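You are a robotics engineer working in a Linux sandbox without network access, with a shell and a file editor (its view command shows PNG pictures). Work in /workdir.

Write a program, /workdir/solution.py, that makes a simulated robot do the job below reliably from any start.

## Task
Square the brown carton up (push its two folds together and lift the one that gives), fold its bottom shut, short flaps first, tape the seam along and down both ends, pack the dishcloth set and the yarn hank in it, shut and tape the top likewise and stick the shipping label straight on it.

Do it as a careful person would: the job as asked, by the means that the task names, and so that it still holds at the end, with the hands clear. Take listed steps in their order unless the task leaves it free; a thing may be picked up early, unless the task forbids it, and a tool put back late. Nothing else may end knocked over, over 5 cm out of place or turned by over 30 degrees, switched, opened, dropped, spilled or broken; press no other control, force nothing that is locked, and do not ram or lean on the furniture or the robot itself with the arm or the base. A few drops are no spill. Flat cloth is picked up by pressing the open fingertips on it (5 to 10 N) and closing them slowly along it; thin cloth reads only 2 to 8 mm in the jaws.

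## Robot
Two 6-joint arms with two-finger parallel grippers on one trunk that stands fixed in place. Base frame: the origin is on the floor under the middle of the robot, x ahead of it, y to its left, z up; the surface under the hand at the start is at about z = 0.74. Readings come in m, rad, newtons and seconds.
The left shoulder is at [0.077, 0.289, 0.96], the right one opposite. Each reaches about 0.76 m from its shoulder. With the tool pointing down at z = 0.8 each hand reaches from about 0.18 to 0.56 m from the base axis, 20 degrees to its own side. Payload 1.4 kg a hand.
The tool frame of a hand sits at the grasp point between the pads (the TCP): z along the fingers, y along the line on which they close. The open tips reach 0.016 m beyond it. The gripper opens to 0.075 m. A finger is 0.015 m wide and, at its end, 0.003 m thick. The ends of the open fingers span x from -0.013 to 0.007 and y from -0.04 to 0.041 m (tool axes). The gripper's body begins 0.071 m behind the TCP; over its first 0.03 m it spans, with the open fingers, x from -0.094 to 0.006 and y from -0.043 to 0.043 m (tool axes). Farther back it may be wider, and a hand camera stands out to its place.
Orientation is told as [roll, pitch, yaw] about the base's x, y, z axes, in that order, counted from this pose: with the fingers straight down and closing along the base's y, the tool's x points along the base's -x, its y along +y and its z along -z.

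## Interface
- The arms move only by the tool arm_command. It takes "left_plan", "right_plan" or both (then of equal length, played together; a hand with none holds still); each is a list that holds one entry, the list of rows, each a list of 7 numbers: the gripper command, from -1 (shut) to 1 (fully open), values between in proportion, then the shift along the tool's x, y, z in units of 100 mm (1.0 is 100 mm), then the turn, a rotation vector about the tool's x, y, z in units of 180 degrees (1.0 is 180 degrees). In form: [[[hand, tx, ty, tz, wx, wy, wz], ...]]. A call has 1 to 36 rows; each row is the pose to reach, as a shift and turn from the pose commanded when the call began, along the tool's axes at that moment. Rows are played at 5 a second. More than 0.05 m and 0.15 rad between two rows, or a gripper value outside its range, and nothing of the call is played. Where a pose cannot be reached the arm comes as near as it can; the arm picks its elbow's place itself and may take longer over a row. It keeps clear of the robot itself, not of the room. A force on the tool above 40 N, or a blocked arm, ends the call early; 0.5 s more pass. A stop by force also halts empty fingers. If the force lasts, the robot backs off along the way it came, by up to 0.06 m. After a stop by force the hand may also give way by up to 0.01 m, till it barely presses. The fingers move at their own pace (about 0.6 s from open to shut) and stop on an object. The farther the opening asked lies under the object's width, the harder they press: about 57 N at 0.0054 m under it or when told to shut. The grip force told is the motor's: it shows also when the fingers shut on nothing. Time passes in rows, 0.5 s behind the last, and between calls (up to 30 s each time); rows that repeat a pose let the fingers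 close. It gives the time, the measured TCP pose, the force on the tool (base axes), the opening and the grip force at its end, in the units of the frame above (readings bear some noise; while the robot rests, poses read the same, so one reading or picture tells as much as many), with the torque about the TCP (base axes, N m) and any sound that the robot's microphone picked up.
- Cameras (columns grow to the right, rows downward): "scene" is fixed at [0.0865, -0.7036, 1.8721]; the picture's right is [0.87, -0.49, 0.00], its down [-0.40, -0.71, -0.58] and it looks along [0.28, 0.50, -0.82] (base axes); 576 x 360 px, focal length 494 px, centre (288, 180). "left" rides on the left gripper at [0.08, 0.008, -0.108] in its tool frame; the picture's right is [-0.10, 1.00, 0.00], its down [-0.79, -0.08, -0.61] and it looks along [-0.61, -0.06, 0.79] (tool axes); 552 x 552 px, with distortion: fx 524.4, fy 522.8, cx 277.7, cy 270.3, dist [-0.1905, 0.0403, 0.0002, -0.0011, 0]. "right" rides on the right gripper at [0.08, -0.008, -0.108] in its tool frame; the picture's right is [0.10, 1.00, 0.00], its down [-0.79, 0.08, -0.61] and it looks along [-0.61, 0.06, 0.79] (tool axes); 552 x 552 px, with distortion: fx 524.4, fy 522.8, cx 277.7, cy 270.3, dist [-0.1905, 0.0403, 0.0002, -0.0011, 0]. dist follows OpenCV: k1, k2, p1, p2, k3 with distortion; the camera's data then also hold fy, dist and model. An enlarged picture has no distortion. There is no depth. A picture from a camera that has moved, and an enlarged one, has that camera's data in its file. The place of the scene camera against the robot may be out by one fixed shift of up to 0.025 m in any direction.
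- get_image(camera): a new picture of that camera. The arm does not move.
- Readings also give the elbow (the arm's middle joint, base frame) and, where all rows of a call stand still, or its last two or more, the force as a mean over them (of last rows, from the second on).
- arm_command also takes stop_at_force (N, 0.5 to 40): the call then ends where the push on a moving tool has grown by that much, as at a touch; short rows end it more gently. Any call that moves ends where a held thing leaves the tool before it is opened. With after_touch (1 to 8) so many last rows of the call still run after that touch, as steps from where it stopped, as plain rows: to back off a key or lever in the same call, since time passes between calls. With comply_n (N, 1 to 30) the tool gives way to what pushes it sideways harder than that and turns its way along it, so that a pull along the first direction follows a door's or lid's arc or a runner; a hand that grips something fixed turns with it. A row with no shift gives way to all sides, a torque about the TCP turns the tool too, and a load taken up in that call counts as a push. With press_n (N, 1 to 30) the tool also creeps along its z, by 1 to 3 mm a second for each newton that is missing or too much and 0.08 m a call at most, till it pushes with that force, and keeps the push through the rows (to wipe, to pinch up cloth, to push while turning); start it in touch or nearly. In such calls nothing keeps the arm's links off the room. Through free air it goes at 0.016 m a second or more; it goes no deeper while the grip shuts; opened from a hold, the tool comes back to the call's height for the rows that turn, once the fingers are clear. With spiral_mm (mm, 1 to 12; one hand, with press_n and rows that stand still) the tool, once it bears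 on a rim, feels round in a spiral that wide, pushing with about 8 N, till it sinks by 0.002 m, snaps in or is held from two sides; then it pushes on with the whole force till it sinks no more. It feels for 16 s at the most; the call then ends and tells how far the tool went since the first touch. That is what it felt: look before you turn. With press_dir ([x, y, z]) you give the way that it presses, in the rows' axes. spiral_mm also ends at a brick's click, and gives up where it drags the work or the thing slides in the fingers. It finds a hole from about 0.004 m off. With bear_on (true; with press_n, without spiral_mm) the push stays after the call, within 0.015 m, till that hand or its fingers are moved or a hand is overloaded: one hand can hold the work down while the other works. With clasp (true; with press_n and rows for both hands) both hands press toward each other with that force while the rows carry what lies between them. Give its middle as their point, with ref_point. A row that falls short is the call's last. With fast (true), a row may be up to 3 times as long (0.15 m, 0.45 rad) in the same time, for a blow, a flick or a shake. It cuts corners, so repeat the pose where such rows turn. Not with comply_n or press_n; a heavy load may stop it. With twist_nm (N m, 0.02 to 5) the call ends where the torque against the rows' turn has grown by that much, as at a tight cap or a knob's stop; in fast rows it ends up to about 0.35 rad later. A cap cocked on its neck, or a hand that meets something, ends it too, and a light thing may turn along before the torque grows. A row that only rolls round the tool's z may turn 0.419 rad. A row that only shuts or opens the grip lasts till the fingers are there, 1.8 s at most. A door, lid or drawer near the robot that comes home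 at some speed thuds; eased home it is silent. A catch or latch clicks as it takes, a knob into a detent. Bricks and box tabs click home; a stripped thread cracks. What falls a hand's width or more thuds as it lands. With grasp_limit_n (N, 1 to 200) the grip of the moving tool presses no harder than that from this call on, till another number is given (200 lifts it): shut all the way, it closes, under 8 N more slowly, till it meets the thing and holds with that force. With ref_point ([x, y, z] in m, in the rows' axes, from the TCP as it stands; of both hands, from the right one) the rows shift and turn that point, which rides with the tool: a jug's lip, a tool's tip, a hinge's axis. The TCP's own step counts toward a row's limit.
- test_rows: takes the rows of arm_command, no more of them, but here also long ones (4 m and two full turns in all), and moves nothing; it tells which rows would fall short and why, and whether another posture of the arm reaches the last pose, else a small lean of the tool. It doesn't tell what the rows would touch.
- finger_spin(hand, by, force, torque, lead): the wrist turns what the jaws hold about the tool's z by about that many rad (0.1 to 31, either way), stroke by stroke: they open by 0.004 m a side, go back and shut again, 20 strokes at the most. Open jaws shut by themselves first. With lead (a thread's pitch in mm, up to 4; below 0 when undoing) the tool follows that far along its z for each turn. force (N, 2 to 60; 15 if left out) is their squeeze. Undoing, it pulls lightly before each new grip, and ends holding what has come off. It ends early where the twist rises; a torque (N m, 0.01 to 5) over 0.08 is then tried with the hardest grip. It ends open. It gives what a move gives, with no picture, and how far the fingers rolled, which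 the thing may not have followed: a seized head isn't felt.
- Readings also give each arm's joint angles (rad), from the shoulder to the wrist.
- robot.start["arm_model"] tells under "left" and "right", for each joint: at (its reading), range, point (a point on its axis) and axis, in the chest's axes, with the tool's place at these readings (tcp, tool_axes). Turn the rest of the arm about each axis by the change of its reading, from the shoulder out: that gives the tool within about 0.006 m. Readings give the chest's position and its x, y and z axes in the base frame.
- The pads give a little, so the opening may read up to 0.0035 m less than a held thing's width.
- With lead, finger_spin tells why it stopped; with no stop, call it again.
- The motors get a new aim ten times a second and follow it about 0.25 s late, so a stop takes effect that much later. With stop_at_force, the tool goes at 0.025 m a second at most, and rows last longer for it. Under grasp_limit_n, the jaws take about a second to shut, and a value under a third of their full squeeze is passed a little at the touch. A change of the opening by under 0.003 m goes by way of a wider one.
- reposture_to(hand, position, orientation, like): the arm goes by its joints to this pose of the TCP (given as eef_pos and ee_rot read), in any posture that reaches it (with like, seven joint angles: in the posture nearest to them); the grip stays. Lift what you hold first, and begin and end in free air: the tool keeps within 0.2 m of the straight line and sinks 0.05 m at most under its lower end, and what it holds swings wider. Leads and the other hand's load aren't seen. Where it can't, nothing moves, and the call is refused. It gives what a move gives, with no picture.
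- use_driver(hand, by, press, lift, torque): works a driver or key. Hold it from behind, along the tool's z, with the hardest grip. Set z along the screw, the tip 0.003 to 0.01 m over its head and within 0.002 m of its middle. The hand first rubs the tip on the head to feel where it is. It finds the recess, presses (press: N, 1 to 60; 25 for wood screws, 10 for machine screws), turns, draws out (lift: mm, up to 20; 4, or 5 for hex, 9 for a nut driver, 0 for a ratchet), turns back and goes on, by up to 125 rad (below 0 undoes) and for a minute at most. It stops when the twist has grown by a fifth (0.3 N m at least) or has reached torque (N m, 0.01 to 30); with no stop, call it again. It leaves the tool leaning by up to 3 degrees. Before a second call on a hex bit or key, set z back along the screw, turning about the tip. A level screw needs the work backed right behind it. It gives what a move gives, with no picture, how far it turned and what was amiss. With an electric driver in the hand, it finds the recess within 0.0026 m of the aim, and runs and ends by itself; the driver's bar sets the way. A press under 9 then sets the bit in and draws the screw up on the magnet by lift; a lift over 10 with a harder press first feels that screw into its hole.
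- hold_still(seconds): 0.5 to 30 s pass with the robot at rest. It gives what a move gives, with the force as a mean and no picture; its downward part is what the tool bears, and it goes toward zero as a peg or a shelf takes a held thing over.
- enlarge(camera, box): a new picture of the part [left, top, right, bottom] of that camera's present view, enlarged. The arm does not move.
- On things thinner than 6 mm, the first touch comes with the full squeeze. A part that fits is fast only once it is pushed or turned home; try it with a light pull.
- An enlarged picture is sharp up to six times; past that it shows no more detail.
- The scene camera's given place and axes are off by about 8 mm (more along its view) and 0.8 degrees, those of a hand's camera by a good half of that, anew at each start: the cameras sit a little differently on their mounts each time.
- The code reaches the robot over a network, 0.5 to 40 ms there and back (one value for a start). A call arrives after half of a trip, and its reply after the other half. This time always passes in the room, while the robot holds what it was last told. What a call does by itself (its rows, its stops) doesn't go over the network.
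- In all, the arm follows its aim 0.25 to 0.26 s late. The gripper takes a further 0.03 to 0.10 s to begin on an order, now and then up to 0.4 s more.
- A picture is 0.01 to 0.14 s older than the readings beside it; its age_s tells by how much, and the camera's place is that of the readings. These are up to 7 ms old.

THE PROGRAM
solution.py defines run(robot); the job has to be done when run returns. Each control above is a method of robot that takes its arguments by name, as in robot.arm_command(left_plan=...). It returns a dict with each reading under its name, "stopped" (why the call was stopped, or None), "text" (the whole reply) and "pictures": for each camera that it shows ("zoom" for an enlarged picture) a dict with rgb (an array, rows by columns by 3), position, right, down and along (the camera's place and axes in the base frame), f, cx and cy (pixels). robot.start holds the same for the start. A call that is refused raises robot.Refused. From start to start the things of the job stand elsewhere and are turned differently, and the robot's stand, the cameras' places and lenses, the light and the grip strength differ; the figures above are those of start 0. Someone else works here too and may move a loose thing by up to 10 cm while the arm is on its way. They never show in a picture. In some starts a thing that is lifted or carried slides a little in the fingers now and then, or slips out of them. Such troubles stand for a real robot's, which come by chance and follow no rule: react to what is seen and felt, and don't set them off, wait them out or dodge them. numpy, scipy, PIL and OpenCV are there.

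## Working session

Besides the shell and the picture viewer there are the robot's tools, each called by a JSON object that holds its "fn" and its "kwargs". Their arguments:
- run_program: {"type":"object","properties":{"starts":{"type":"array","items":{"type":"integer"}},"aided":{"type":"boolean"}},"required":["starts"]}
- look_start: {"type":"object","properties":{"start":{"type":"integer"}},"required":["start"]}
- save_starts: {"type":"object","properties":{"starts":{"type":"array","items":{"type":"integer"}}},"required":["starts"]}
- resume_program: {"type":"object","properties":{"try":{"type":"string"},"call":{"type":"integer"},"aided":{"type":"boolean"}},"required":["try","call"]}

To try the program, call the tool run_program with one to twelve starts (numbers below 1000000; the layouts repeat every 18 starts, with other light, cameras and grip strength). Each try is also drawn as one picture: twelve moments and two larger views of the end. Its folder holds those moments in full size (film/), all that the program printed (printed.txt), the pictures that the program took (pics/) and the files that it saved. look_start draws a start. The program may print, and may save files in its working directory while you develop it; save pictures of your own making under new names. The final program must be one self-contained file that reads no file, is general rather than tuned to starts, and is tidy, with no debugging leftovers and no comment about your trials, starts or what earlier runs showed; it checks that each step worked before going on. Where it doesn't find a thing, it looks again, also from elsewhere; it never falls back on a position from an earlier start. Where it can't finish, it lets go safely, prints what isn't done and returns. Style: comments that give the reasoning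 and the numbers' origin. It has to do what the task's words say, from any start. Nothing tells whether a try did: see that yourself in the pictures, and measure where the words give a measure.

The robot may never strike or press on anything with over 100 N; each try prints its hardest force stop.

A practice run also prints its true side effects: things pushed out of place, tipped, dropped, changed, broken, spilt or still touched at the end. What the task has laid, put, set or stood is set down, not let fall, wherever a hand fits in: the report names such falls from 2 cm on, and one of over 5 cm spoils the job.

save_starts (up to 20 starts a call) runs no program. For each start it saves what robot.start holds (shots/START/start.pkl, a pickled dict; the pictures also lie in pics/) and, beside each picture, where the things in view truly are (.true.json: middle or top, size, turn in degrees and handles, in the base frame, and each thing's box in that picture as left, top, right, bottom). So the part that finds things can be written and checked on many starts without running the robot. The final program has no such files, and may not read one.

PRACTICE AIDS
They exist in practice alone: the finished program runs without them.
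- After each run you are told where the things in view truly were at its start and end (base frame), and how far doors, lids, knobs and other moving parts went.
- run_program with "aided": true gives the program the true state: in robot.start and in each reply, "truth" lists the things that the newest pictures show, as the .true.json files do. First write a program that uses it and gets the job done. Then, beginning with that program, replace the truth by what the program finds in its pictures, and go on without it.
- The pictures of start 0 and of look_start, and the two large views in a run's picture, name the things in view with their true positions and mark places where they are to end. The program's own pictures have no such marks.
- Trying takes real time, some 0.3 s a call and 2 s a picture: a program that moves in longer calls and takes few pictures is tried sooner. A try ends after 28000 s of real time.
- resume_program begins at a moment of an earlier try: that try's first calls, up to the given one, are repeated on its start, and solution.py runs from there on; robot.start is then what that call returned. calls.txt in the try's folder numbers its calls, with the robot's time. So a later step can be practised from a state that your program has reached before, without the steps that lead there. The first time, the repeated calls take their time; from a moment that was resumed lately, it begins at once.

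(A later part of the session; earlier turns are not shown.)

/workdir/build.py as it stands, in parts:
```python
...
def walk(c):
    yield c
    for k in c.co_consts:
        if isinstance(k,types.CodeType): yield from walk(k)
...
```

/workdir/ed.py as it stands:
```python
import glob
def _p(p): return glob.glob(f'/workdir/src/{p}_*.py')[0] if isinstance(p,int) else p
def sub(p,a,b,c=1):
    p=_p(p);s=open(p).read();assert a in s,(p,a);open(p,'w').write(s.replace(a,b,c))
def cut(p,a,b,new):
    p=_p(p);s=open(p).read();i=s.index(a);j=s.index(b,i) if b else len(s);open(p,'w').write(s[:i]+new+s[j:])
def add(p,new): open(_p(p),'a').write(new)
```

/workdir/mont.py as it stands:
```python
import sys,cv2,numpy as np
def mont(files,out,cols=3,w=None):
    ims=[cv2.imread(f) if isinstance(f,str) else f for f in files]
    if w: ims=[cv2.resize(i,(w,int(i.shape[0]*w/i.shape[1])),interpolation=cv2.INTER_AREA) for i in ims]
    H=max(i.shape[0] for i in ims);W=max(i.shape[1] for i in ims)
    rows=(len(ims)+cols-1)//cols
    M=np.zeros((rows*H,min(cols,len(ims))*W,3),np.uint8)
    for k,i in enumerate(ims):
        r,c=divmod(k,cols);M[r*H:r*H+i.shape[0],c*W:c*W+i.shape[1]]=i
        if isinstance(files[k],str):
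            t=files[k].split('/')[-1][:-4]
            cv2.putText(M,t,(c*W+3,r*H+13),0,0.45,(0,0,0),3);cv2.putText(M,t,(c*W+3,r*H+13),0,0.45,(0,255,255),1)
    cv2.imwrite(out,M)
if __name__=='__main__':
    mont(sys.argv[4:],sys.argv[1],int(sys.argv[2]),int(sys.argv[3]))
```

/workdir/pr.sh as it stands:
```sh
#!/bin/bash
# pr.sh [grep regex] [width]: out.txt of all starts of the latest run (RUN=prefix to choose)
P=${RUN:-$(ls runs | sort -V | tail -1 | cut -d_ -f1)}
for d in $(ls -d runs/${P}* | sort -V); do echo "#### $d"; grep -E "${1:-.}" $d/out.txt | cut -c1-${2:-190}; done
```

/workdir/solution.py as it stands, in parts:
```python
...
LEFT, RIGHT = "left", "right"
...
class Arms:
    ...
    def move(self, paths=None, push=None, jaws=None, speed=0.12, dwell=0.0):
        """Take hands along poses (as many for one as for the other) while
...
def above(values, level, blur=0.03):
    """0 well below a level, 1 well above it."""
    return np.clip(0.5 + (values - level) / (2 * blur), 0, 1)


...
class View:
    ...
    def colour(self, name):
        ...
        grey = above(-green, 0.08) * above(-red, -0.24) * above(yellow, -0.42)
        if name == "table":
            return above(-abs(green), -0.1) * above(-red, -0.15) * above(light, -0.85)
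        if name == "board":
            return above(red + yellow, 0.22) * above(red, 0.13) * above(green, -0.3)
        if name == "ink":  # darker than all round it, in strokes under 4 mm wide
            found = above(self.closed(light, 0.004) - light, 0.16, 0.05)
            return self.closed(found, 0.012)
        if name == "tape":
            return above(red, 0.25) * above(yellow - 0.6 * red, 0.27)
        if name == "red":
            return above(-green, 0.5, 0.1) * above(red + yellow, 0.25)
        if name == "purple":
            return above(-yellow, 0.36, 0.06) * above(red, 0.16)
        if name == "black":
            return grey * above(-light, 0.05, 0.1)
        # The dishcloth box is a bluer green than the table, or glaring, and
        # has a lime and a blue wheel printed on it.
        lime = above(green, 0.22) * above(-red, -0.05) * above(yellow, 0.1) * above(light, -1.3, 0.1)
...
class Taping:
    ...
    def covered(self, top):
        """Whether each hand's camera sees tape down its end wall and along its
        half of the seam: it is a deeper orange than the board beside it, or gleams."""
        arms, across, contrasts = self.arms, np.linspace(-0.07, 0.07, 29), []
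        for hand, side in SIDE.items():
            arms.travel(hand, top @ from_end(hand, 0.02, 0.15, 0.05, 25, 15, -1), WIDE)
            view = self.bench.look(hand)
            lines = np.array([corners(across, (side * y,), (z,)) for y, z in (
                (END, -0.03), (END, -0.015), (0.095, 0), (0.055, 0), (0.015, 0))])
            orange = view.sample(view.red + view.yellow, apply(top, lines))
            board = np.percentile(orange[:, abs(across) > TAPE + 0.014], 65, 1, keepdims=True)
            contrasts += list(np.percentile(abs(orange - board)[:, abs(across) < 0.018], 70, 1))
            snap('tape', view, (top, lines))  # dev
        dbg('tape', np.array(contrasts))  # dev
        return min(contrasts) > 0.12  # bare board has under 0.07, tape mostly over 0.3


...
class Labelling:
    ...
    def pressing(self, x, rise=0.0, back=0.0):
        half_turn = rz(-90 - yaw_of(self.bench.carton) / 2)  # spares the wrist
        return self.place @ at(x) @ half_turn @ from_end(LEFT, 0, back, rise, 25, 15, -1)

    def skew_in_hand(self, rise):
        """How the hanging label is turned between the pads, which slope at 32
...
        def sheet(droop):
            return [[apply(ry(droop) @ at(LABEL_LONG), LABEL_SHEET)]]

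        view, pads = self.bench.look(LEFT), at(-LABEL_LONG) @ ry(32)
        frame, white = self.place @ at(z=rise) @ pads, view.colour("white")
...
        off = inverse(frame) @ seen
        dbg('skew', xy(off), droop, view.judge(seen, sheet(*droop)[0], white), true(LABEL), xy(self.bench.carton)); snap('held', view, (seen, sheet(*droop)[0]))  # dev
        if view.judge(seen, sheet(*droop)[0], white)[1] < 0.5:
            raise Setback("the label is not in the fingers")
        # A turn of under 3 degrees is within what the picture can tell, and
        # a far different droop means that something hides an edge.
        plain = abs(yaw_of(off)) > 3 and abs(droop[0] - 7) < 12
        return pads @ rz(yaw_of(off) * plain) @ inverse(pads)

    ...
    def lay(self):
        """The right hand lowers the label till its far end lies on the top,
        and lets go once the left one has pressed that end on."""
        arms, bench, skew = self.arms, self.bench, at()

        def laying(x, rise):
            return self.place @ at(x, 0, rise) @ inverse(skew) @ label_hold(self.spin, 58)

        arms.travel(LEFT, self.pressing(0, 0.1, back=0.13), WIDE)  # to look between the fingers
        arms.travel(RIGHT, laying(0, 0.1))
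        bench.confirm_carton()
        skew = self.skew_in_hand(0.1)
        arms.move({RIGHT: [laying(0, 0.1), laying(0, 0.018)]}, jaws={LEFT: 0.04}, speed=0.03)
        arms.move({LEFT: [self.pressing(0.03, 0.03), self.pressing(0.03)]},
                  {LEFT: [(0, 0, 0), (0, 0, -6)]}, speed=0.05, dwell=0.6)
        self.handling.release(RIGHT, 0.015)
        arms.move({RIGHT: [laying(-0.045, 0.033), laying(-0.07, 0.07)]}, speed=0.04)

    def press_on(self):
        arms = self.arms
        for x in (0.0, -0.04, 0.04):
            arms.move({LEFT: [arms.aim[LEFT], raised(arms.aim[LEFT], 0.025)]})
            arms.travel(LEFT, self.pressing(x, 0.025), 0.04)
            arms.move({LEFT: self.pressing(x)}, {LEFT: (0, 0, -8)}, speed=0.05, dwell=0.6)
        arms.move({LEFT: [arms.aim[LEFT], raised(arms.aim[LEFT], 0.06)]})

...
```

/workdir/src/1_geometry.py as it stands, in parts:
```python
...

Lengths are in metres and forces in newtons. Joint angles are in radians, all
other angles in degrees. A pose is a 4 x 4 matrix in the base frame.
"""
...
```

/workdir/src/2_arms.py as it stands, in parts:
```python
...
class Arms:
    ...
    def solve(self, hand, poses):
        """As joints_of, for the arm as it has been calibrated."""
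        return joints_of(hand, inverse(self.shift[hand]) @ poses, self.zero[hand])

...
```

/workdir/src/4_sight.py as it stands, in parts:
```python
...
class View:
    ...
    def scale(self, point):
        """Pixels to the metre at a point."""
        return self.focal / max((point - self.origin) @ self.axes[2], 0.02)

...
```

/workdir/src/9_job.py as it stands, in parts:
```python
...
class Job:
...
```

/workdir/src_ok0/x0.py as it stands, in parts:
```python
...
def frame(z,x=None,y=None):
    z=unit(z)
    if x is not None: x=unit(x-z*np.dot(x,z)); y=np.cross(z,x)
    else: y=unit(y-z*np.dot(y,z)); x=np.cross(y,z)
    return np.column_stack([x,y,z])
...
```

```bash
cd /workdir && ./pr.sh 'find|reach|pack|SETB|DONE|off' 130
```

```text
#### runs/072_start37
[346] == STEP 10 packing the dishcloth set t 734.0 cpu 1
[349] find dishcloth set hand (0.419, 0.381, -0.6) ('T', [0.429, 0.372, 0.765], 178.0, 0, '')
[351] find dishcloth set hand (0.41, 0.348, -1.4) ('T', [0.422, 0.352, 0.765], 178.0, 0, '')
[353] find dishcloth set hand (0.41, 0.349, -1.0) ('T', [0.422, 0.352, 0.765], 178.0, 0, '')
[354] reach dishcloth set [-0.    -0.    -0.001]
[361] off -0.008
[363] pack [-0.035  0.003  0.031] 0.0541 ('T', [0.377, 0.053, 0.781], 92.0, 12, '') T mid(.409,.053,.794,2.6) fw[.486,.057,.792]-8
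[367] packed (np.float32(0.5), np.float32(0.034238815))
[368] == STEP 11 packing the yarn hank t 766.7 cpu 4
[372] find yarn hank hand (0.492, 0.494, -178.4) ('T', [0.502, 0.493, 0.766], -179.0, 0, '')
[373] reach yarn hank [-0.     0.003  0.002]
[380] off -0.01
[382] pack [0.04  0.005 0.038] 0.0517 ('T', [0.439, 0.064, 0.79], 90.0, 16, '') T mid(.402,.052,.792,2.3) fw[.48,.055,.792]-88 t90
[386] packed (np.float32(0.5), np.float32(0.21830717))
[387] == DONE t 805.2 T mid(.402,.052,.792,1.3) fw[.479,.054,.792]-89 t90 wall 90 b[90,90,90,90] t[-1,1,-1,0]
```

```bash
cd /workdir && cat > /tmp/e.py <<'EOF'
from ed import *
sub(8,'''        arms.move({LEFT: [self.pressing(0.03, 0.03), self.pressing(0.03)]},
                  {LEFT: [(0, 0, 0), (0, 0, -6)]}, speed=0.05, dwell=0.6)
''','''        arms.move({LEFT: self.pressing(0.03, 0.03)}, speed=0.05)
        self.dab(0.03, 6)
''')
sub(8,'''            arms.move({LEFT: self.pressing(x)}, {LEFT: (0, 0, -8)}, speed=0.05, dwell=0.6)
''','''            self.dab(x, 8)
''')
sub(8,'''    def skew_in_hand(self, rise):''','''    def dab(self, x, force):
        """Touch first and press then, so that the fingers do not strike."""
        self.arms.move({LEFT: [self.pressing(x)] * 2}, {LEFT: [(0, 0, -1), (0, 0, -force)]},
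                       speed=0.035, dwell=0.6)

    def skew_in_hand(self, rise):''')
sub(8,"  # bare board has under 0.07, tape mostly over 0.3","  # twice as much as the board's own grain")
sub(4,'''        if name == "tape":
            return above(red, 0.25) * above(yellow - 0.6 * red, 0.27)
''','')
EOF
python3 /tmp/e.py; python3 build.py final; wc -l solution.py; awk 'length>100{print FILENAME":"NR": "length": "$0}' solution.py | cut -c1-160; python3 -m pyflakes solution.py 2>&1 | head; python3 - <<'EOF'
import ast,re,collections
s=open('/workdir/solution.py').read();t=ast.parse(s)
names=set()
for n in ast.walk(t):
    if isinstance(n,(ast.FunctionDef,ast.ClassDef)): names.add(n.name)
    if isinstance(n,ast.Name) and isinstance(n.ctx,ast.Store): names.add(n.id)
    if isinstance(n,ast.Attribute) and isinstance(n.ctx,ast.Store): names.add(n.attr)
    if isinstance(n,(ast.Import,ast.ImportFrom)): names|={a.asname or a.name for a in n.names}
used={n.id for n in ast.walk(t) if isinstance(n,ast.Name) and isinstance(n.ctx,ast.Load)}|{n.attr for n in ast.walk(t) if isinstance(n,ast.Attribute) and isinstance(n.ctx,ast.Load)}
print('unused',names-used)
for f in ast.walk(t):
    if isinstance(f,ast.FunctionDef):
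        st={n.id for n in ast.walk(f) if isinstance(n,ast.Name) and isinstance(n.ctx,ast.Store)}|{a.arg for a in f.args.args};ld={n.id for n in ast.walk(f) if isinstance(n,ast.Name) and isinstance(n.ctx,ast.Load)}
        if st-ld-{'_','self'}: print(f.name,st-ld-{'_','self'})
print([ (m.start(),len(m.group())) for m in re.finditer(r'\n{4,}',s)], len(re.findall(r' +\n',s)), 'dev' in s, 'dbg' in s)
print(re.findall(r'\n.*\n.*\n# -----.*\n.*\n',s))
EOF
```

```text
UNKNOWN start __init__ 299
UNKNOWN lastindex _play 486
UNKNOWN start __init__ 1041
UNKNOWN start __init__ 1045
2345 solution.py
solution.py:440: 101:         self.move({hand: way[np.flatnonzero(clear & (self.solve(hand, way)[1] > 0)).max(initial=0)]},
solution.py:818: 101:         lime = above(green, 0.22) * above(-red, -0.05) * above(yellow, 0.1) * above(light, -1.3, 0.1)
solution.py:870: 105:         near = cv2.distanceTransform(np.uint8(~inside), cv2.DIST_L2, 3) < 0.03 * self.scale(frame[:3, 3])
python3.13: No module named pyflakes
unused {'run', '__init__', '_'}
[] 0 False False
['\n\n\n# ------------------------------------------------------------------ geometry\n\n', '\n\n\n# ------------------------------------------------------------- the arm model\n\n', '\n\n\n# -------------------------------------------------------------------- motion\n\n', '\n\n\n# ---------------------------------------------------------------- the things\n\n', '\n\n\n# --------------------------------------------------------------------- sight\n\n', '\n\n\n# ------------------------------------------------------ what is on the table\n\n', '\n\n\n# ----------------------------------------------------- taking and setting down\n\n', '\n\n\n# ------------------------------------------------- shaping and moving the carton\n\n', '\n\n\n#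 --------------------------------------------------------------- tape and label\n\n', '\n\n\n# ------------------------------------------------------------------- the job\n\n']
```

```bash
cd /workdir && cat > /tmp/e.py <<'EOF'
from ed import *
sub(2,'''        self.move({hand: way[np.flatnonzero(clear & (self.solve(hand, way)[1] > 0)).max(initial=0)]},
                  speed=0.05)''','''        farthest = np.flatnonzero(clear & (self.solve(hand, way)[1] > 0)).max(initial=0)
        self.move({hand: way[farthest]}, speed=0.05)''')
sub(4,'''        lime = above(green, 0.22) * above(-red, -0.05) * above(yellow, 0.1) * above(light, -1.3, 0.1)
        blue = above(-red, 0.12) * above(-yellow, 0.2) * above(light, -1.3, 0.1)''','''        lit = above(light, -1.3, 0.1)
        lime = above(green, 0.22) * above(-red, -0.05) * above(yellow, 0.1) * lit
        blue = above(-red, 0.12) * above(-yellow, 0.2) * lit''')
sub(4,'''        near = cv2.distanceTransform(np.uint8(~inside), cv2.DIST_L2, 3) < 0.03 * self.scale(frame[:3, 3])
''','''        outside = cv2.distanceTransform(np.uint8(~inside), cv2.DIST_L2, 3)
        near = outside < 0.03 * self.scale(frame[:3, 3])
''')
sub(1,'''
Lengths are in metres''','''
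The arms and cameras are first calibrated on the leaflet's print. Things are
found by laying their known shapes on the colours in a picture. Every step of
the job (see Job.steps) begins with a look and checks its own effect, and one
that went wrong is done again from what is then seen.

Lengths are in metres''')
EOF
python3 /tmp/e.py; rm -f v/a.png; python3 mont.py v/a.png 8 195 $(for s in 36 41 42 43 44 46 49 51 52; do ls runs/070_start$s/dbg_???_tape.jpg; done)
```

```text
(no output)
```

View /workdir/v/a.png

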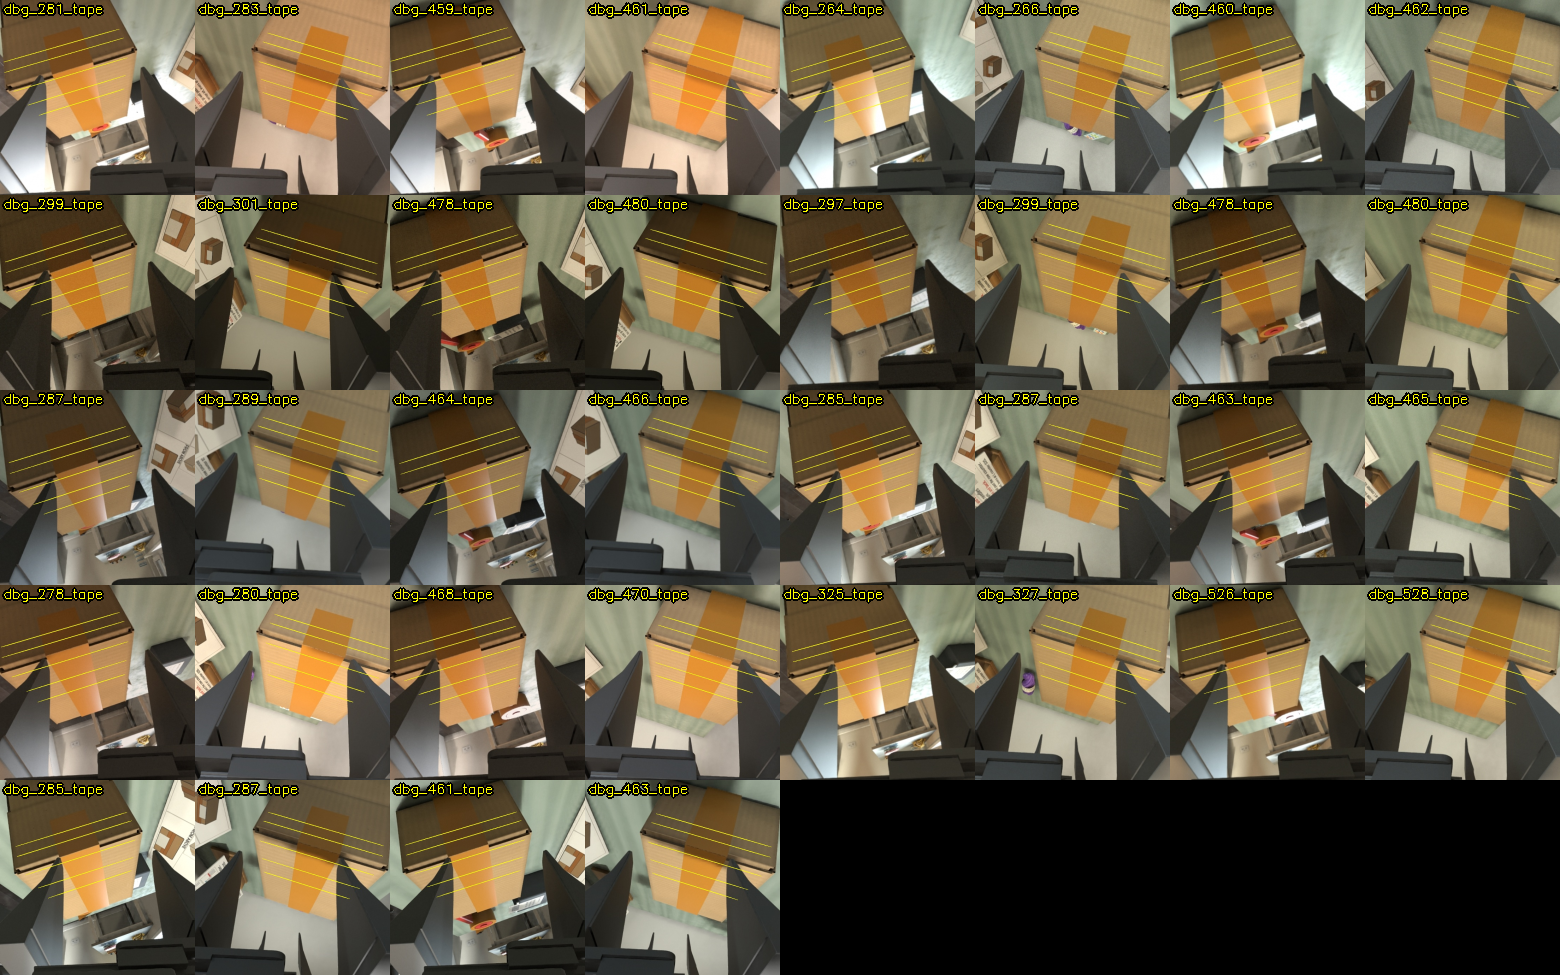

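```bash
cd /workdir && python3 build.py && wc -l solution.py && python3 -c "import ast;ast.parse(open('solution.py').read())" && grep -n "def dab" -A28 solution.py | head -80
```

```text
UNKNOWN lastindex _play 491
UNKNOWN cost calibration 1037
2528 solution.py
2077:    def dab(self, x, force):
2078-        """Touch first and press then, so that the fingers do not strike."""
2079-        self.arms.move({LEFT: [self.pressing(x)] * 2}, {LEFT: [(0, 0, -1), (0, 0, -force)]},
2080-                       speed=0.035, dwell=0.6)
2081-
2082-    def skew_in_hand(self, rise):
2083-        """How the hanging label is turned between the pads, which slope at 32
2084-        degrees. Its weight bends it some 7 degrees more."""
2085-        def sheet(droop):
2086-            return [[apply(ry(droop) @ at(LABEL_LONG), LABEL_SHEET)]]
2087-
2088-        view, pads = self.bench.look(LEFT), at(-LABEL_LONG) @ ry(32)
2089-        frame, white = self.place @ at(z=rise) @ pads, view.colour("white")
2090-        seen, droop = view.fit(frame, sheet, [white], (7,))
2091-        off = inverse(frame) @ seen
2092-        dbg('skew', xy(off), droop, view.judge(seen, sheet(*droop)[0], white), true(LABEL), xy(self.bench.carton)); snap('held', view, (seen, sheet(*droop)[0]))  # dev
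2093-        if view.judge(seen, sheet(*droop)[0], white)[1] < 0.5:
2094-            raise Setback("the label is not in the fingers")
2095-        # A turn of under 3 degrees is within what the picture can tell, and
2096-        # a far different droop means that something hides an edge.
2097-        plain = abs(yaw_of(off)) > 3 and abs(droop[0] - 7) < 12
2098-        return pads @ rz(yaw_of(off) * plain) @ inverse(pads)
2099-
2100-    def take(self):
2101-        arms, bench = self.arms, self.bench
2102-        grasp = Grasp([(0, label_way(self.spin))], 0.03, (-1, 0.004), FULL_GRIP)
2103-        hold = self.handling.take(LABEL, grasp)
2104-        bench.note(LABEL, bench.place[LABEL])  # the feeder stays
2105-        arms.move({RIGHT: bench.place[LABEL] @ at(-0.02, 0, 0.1) @ hold}, speed=0.05)
```

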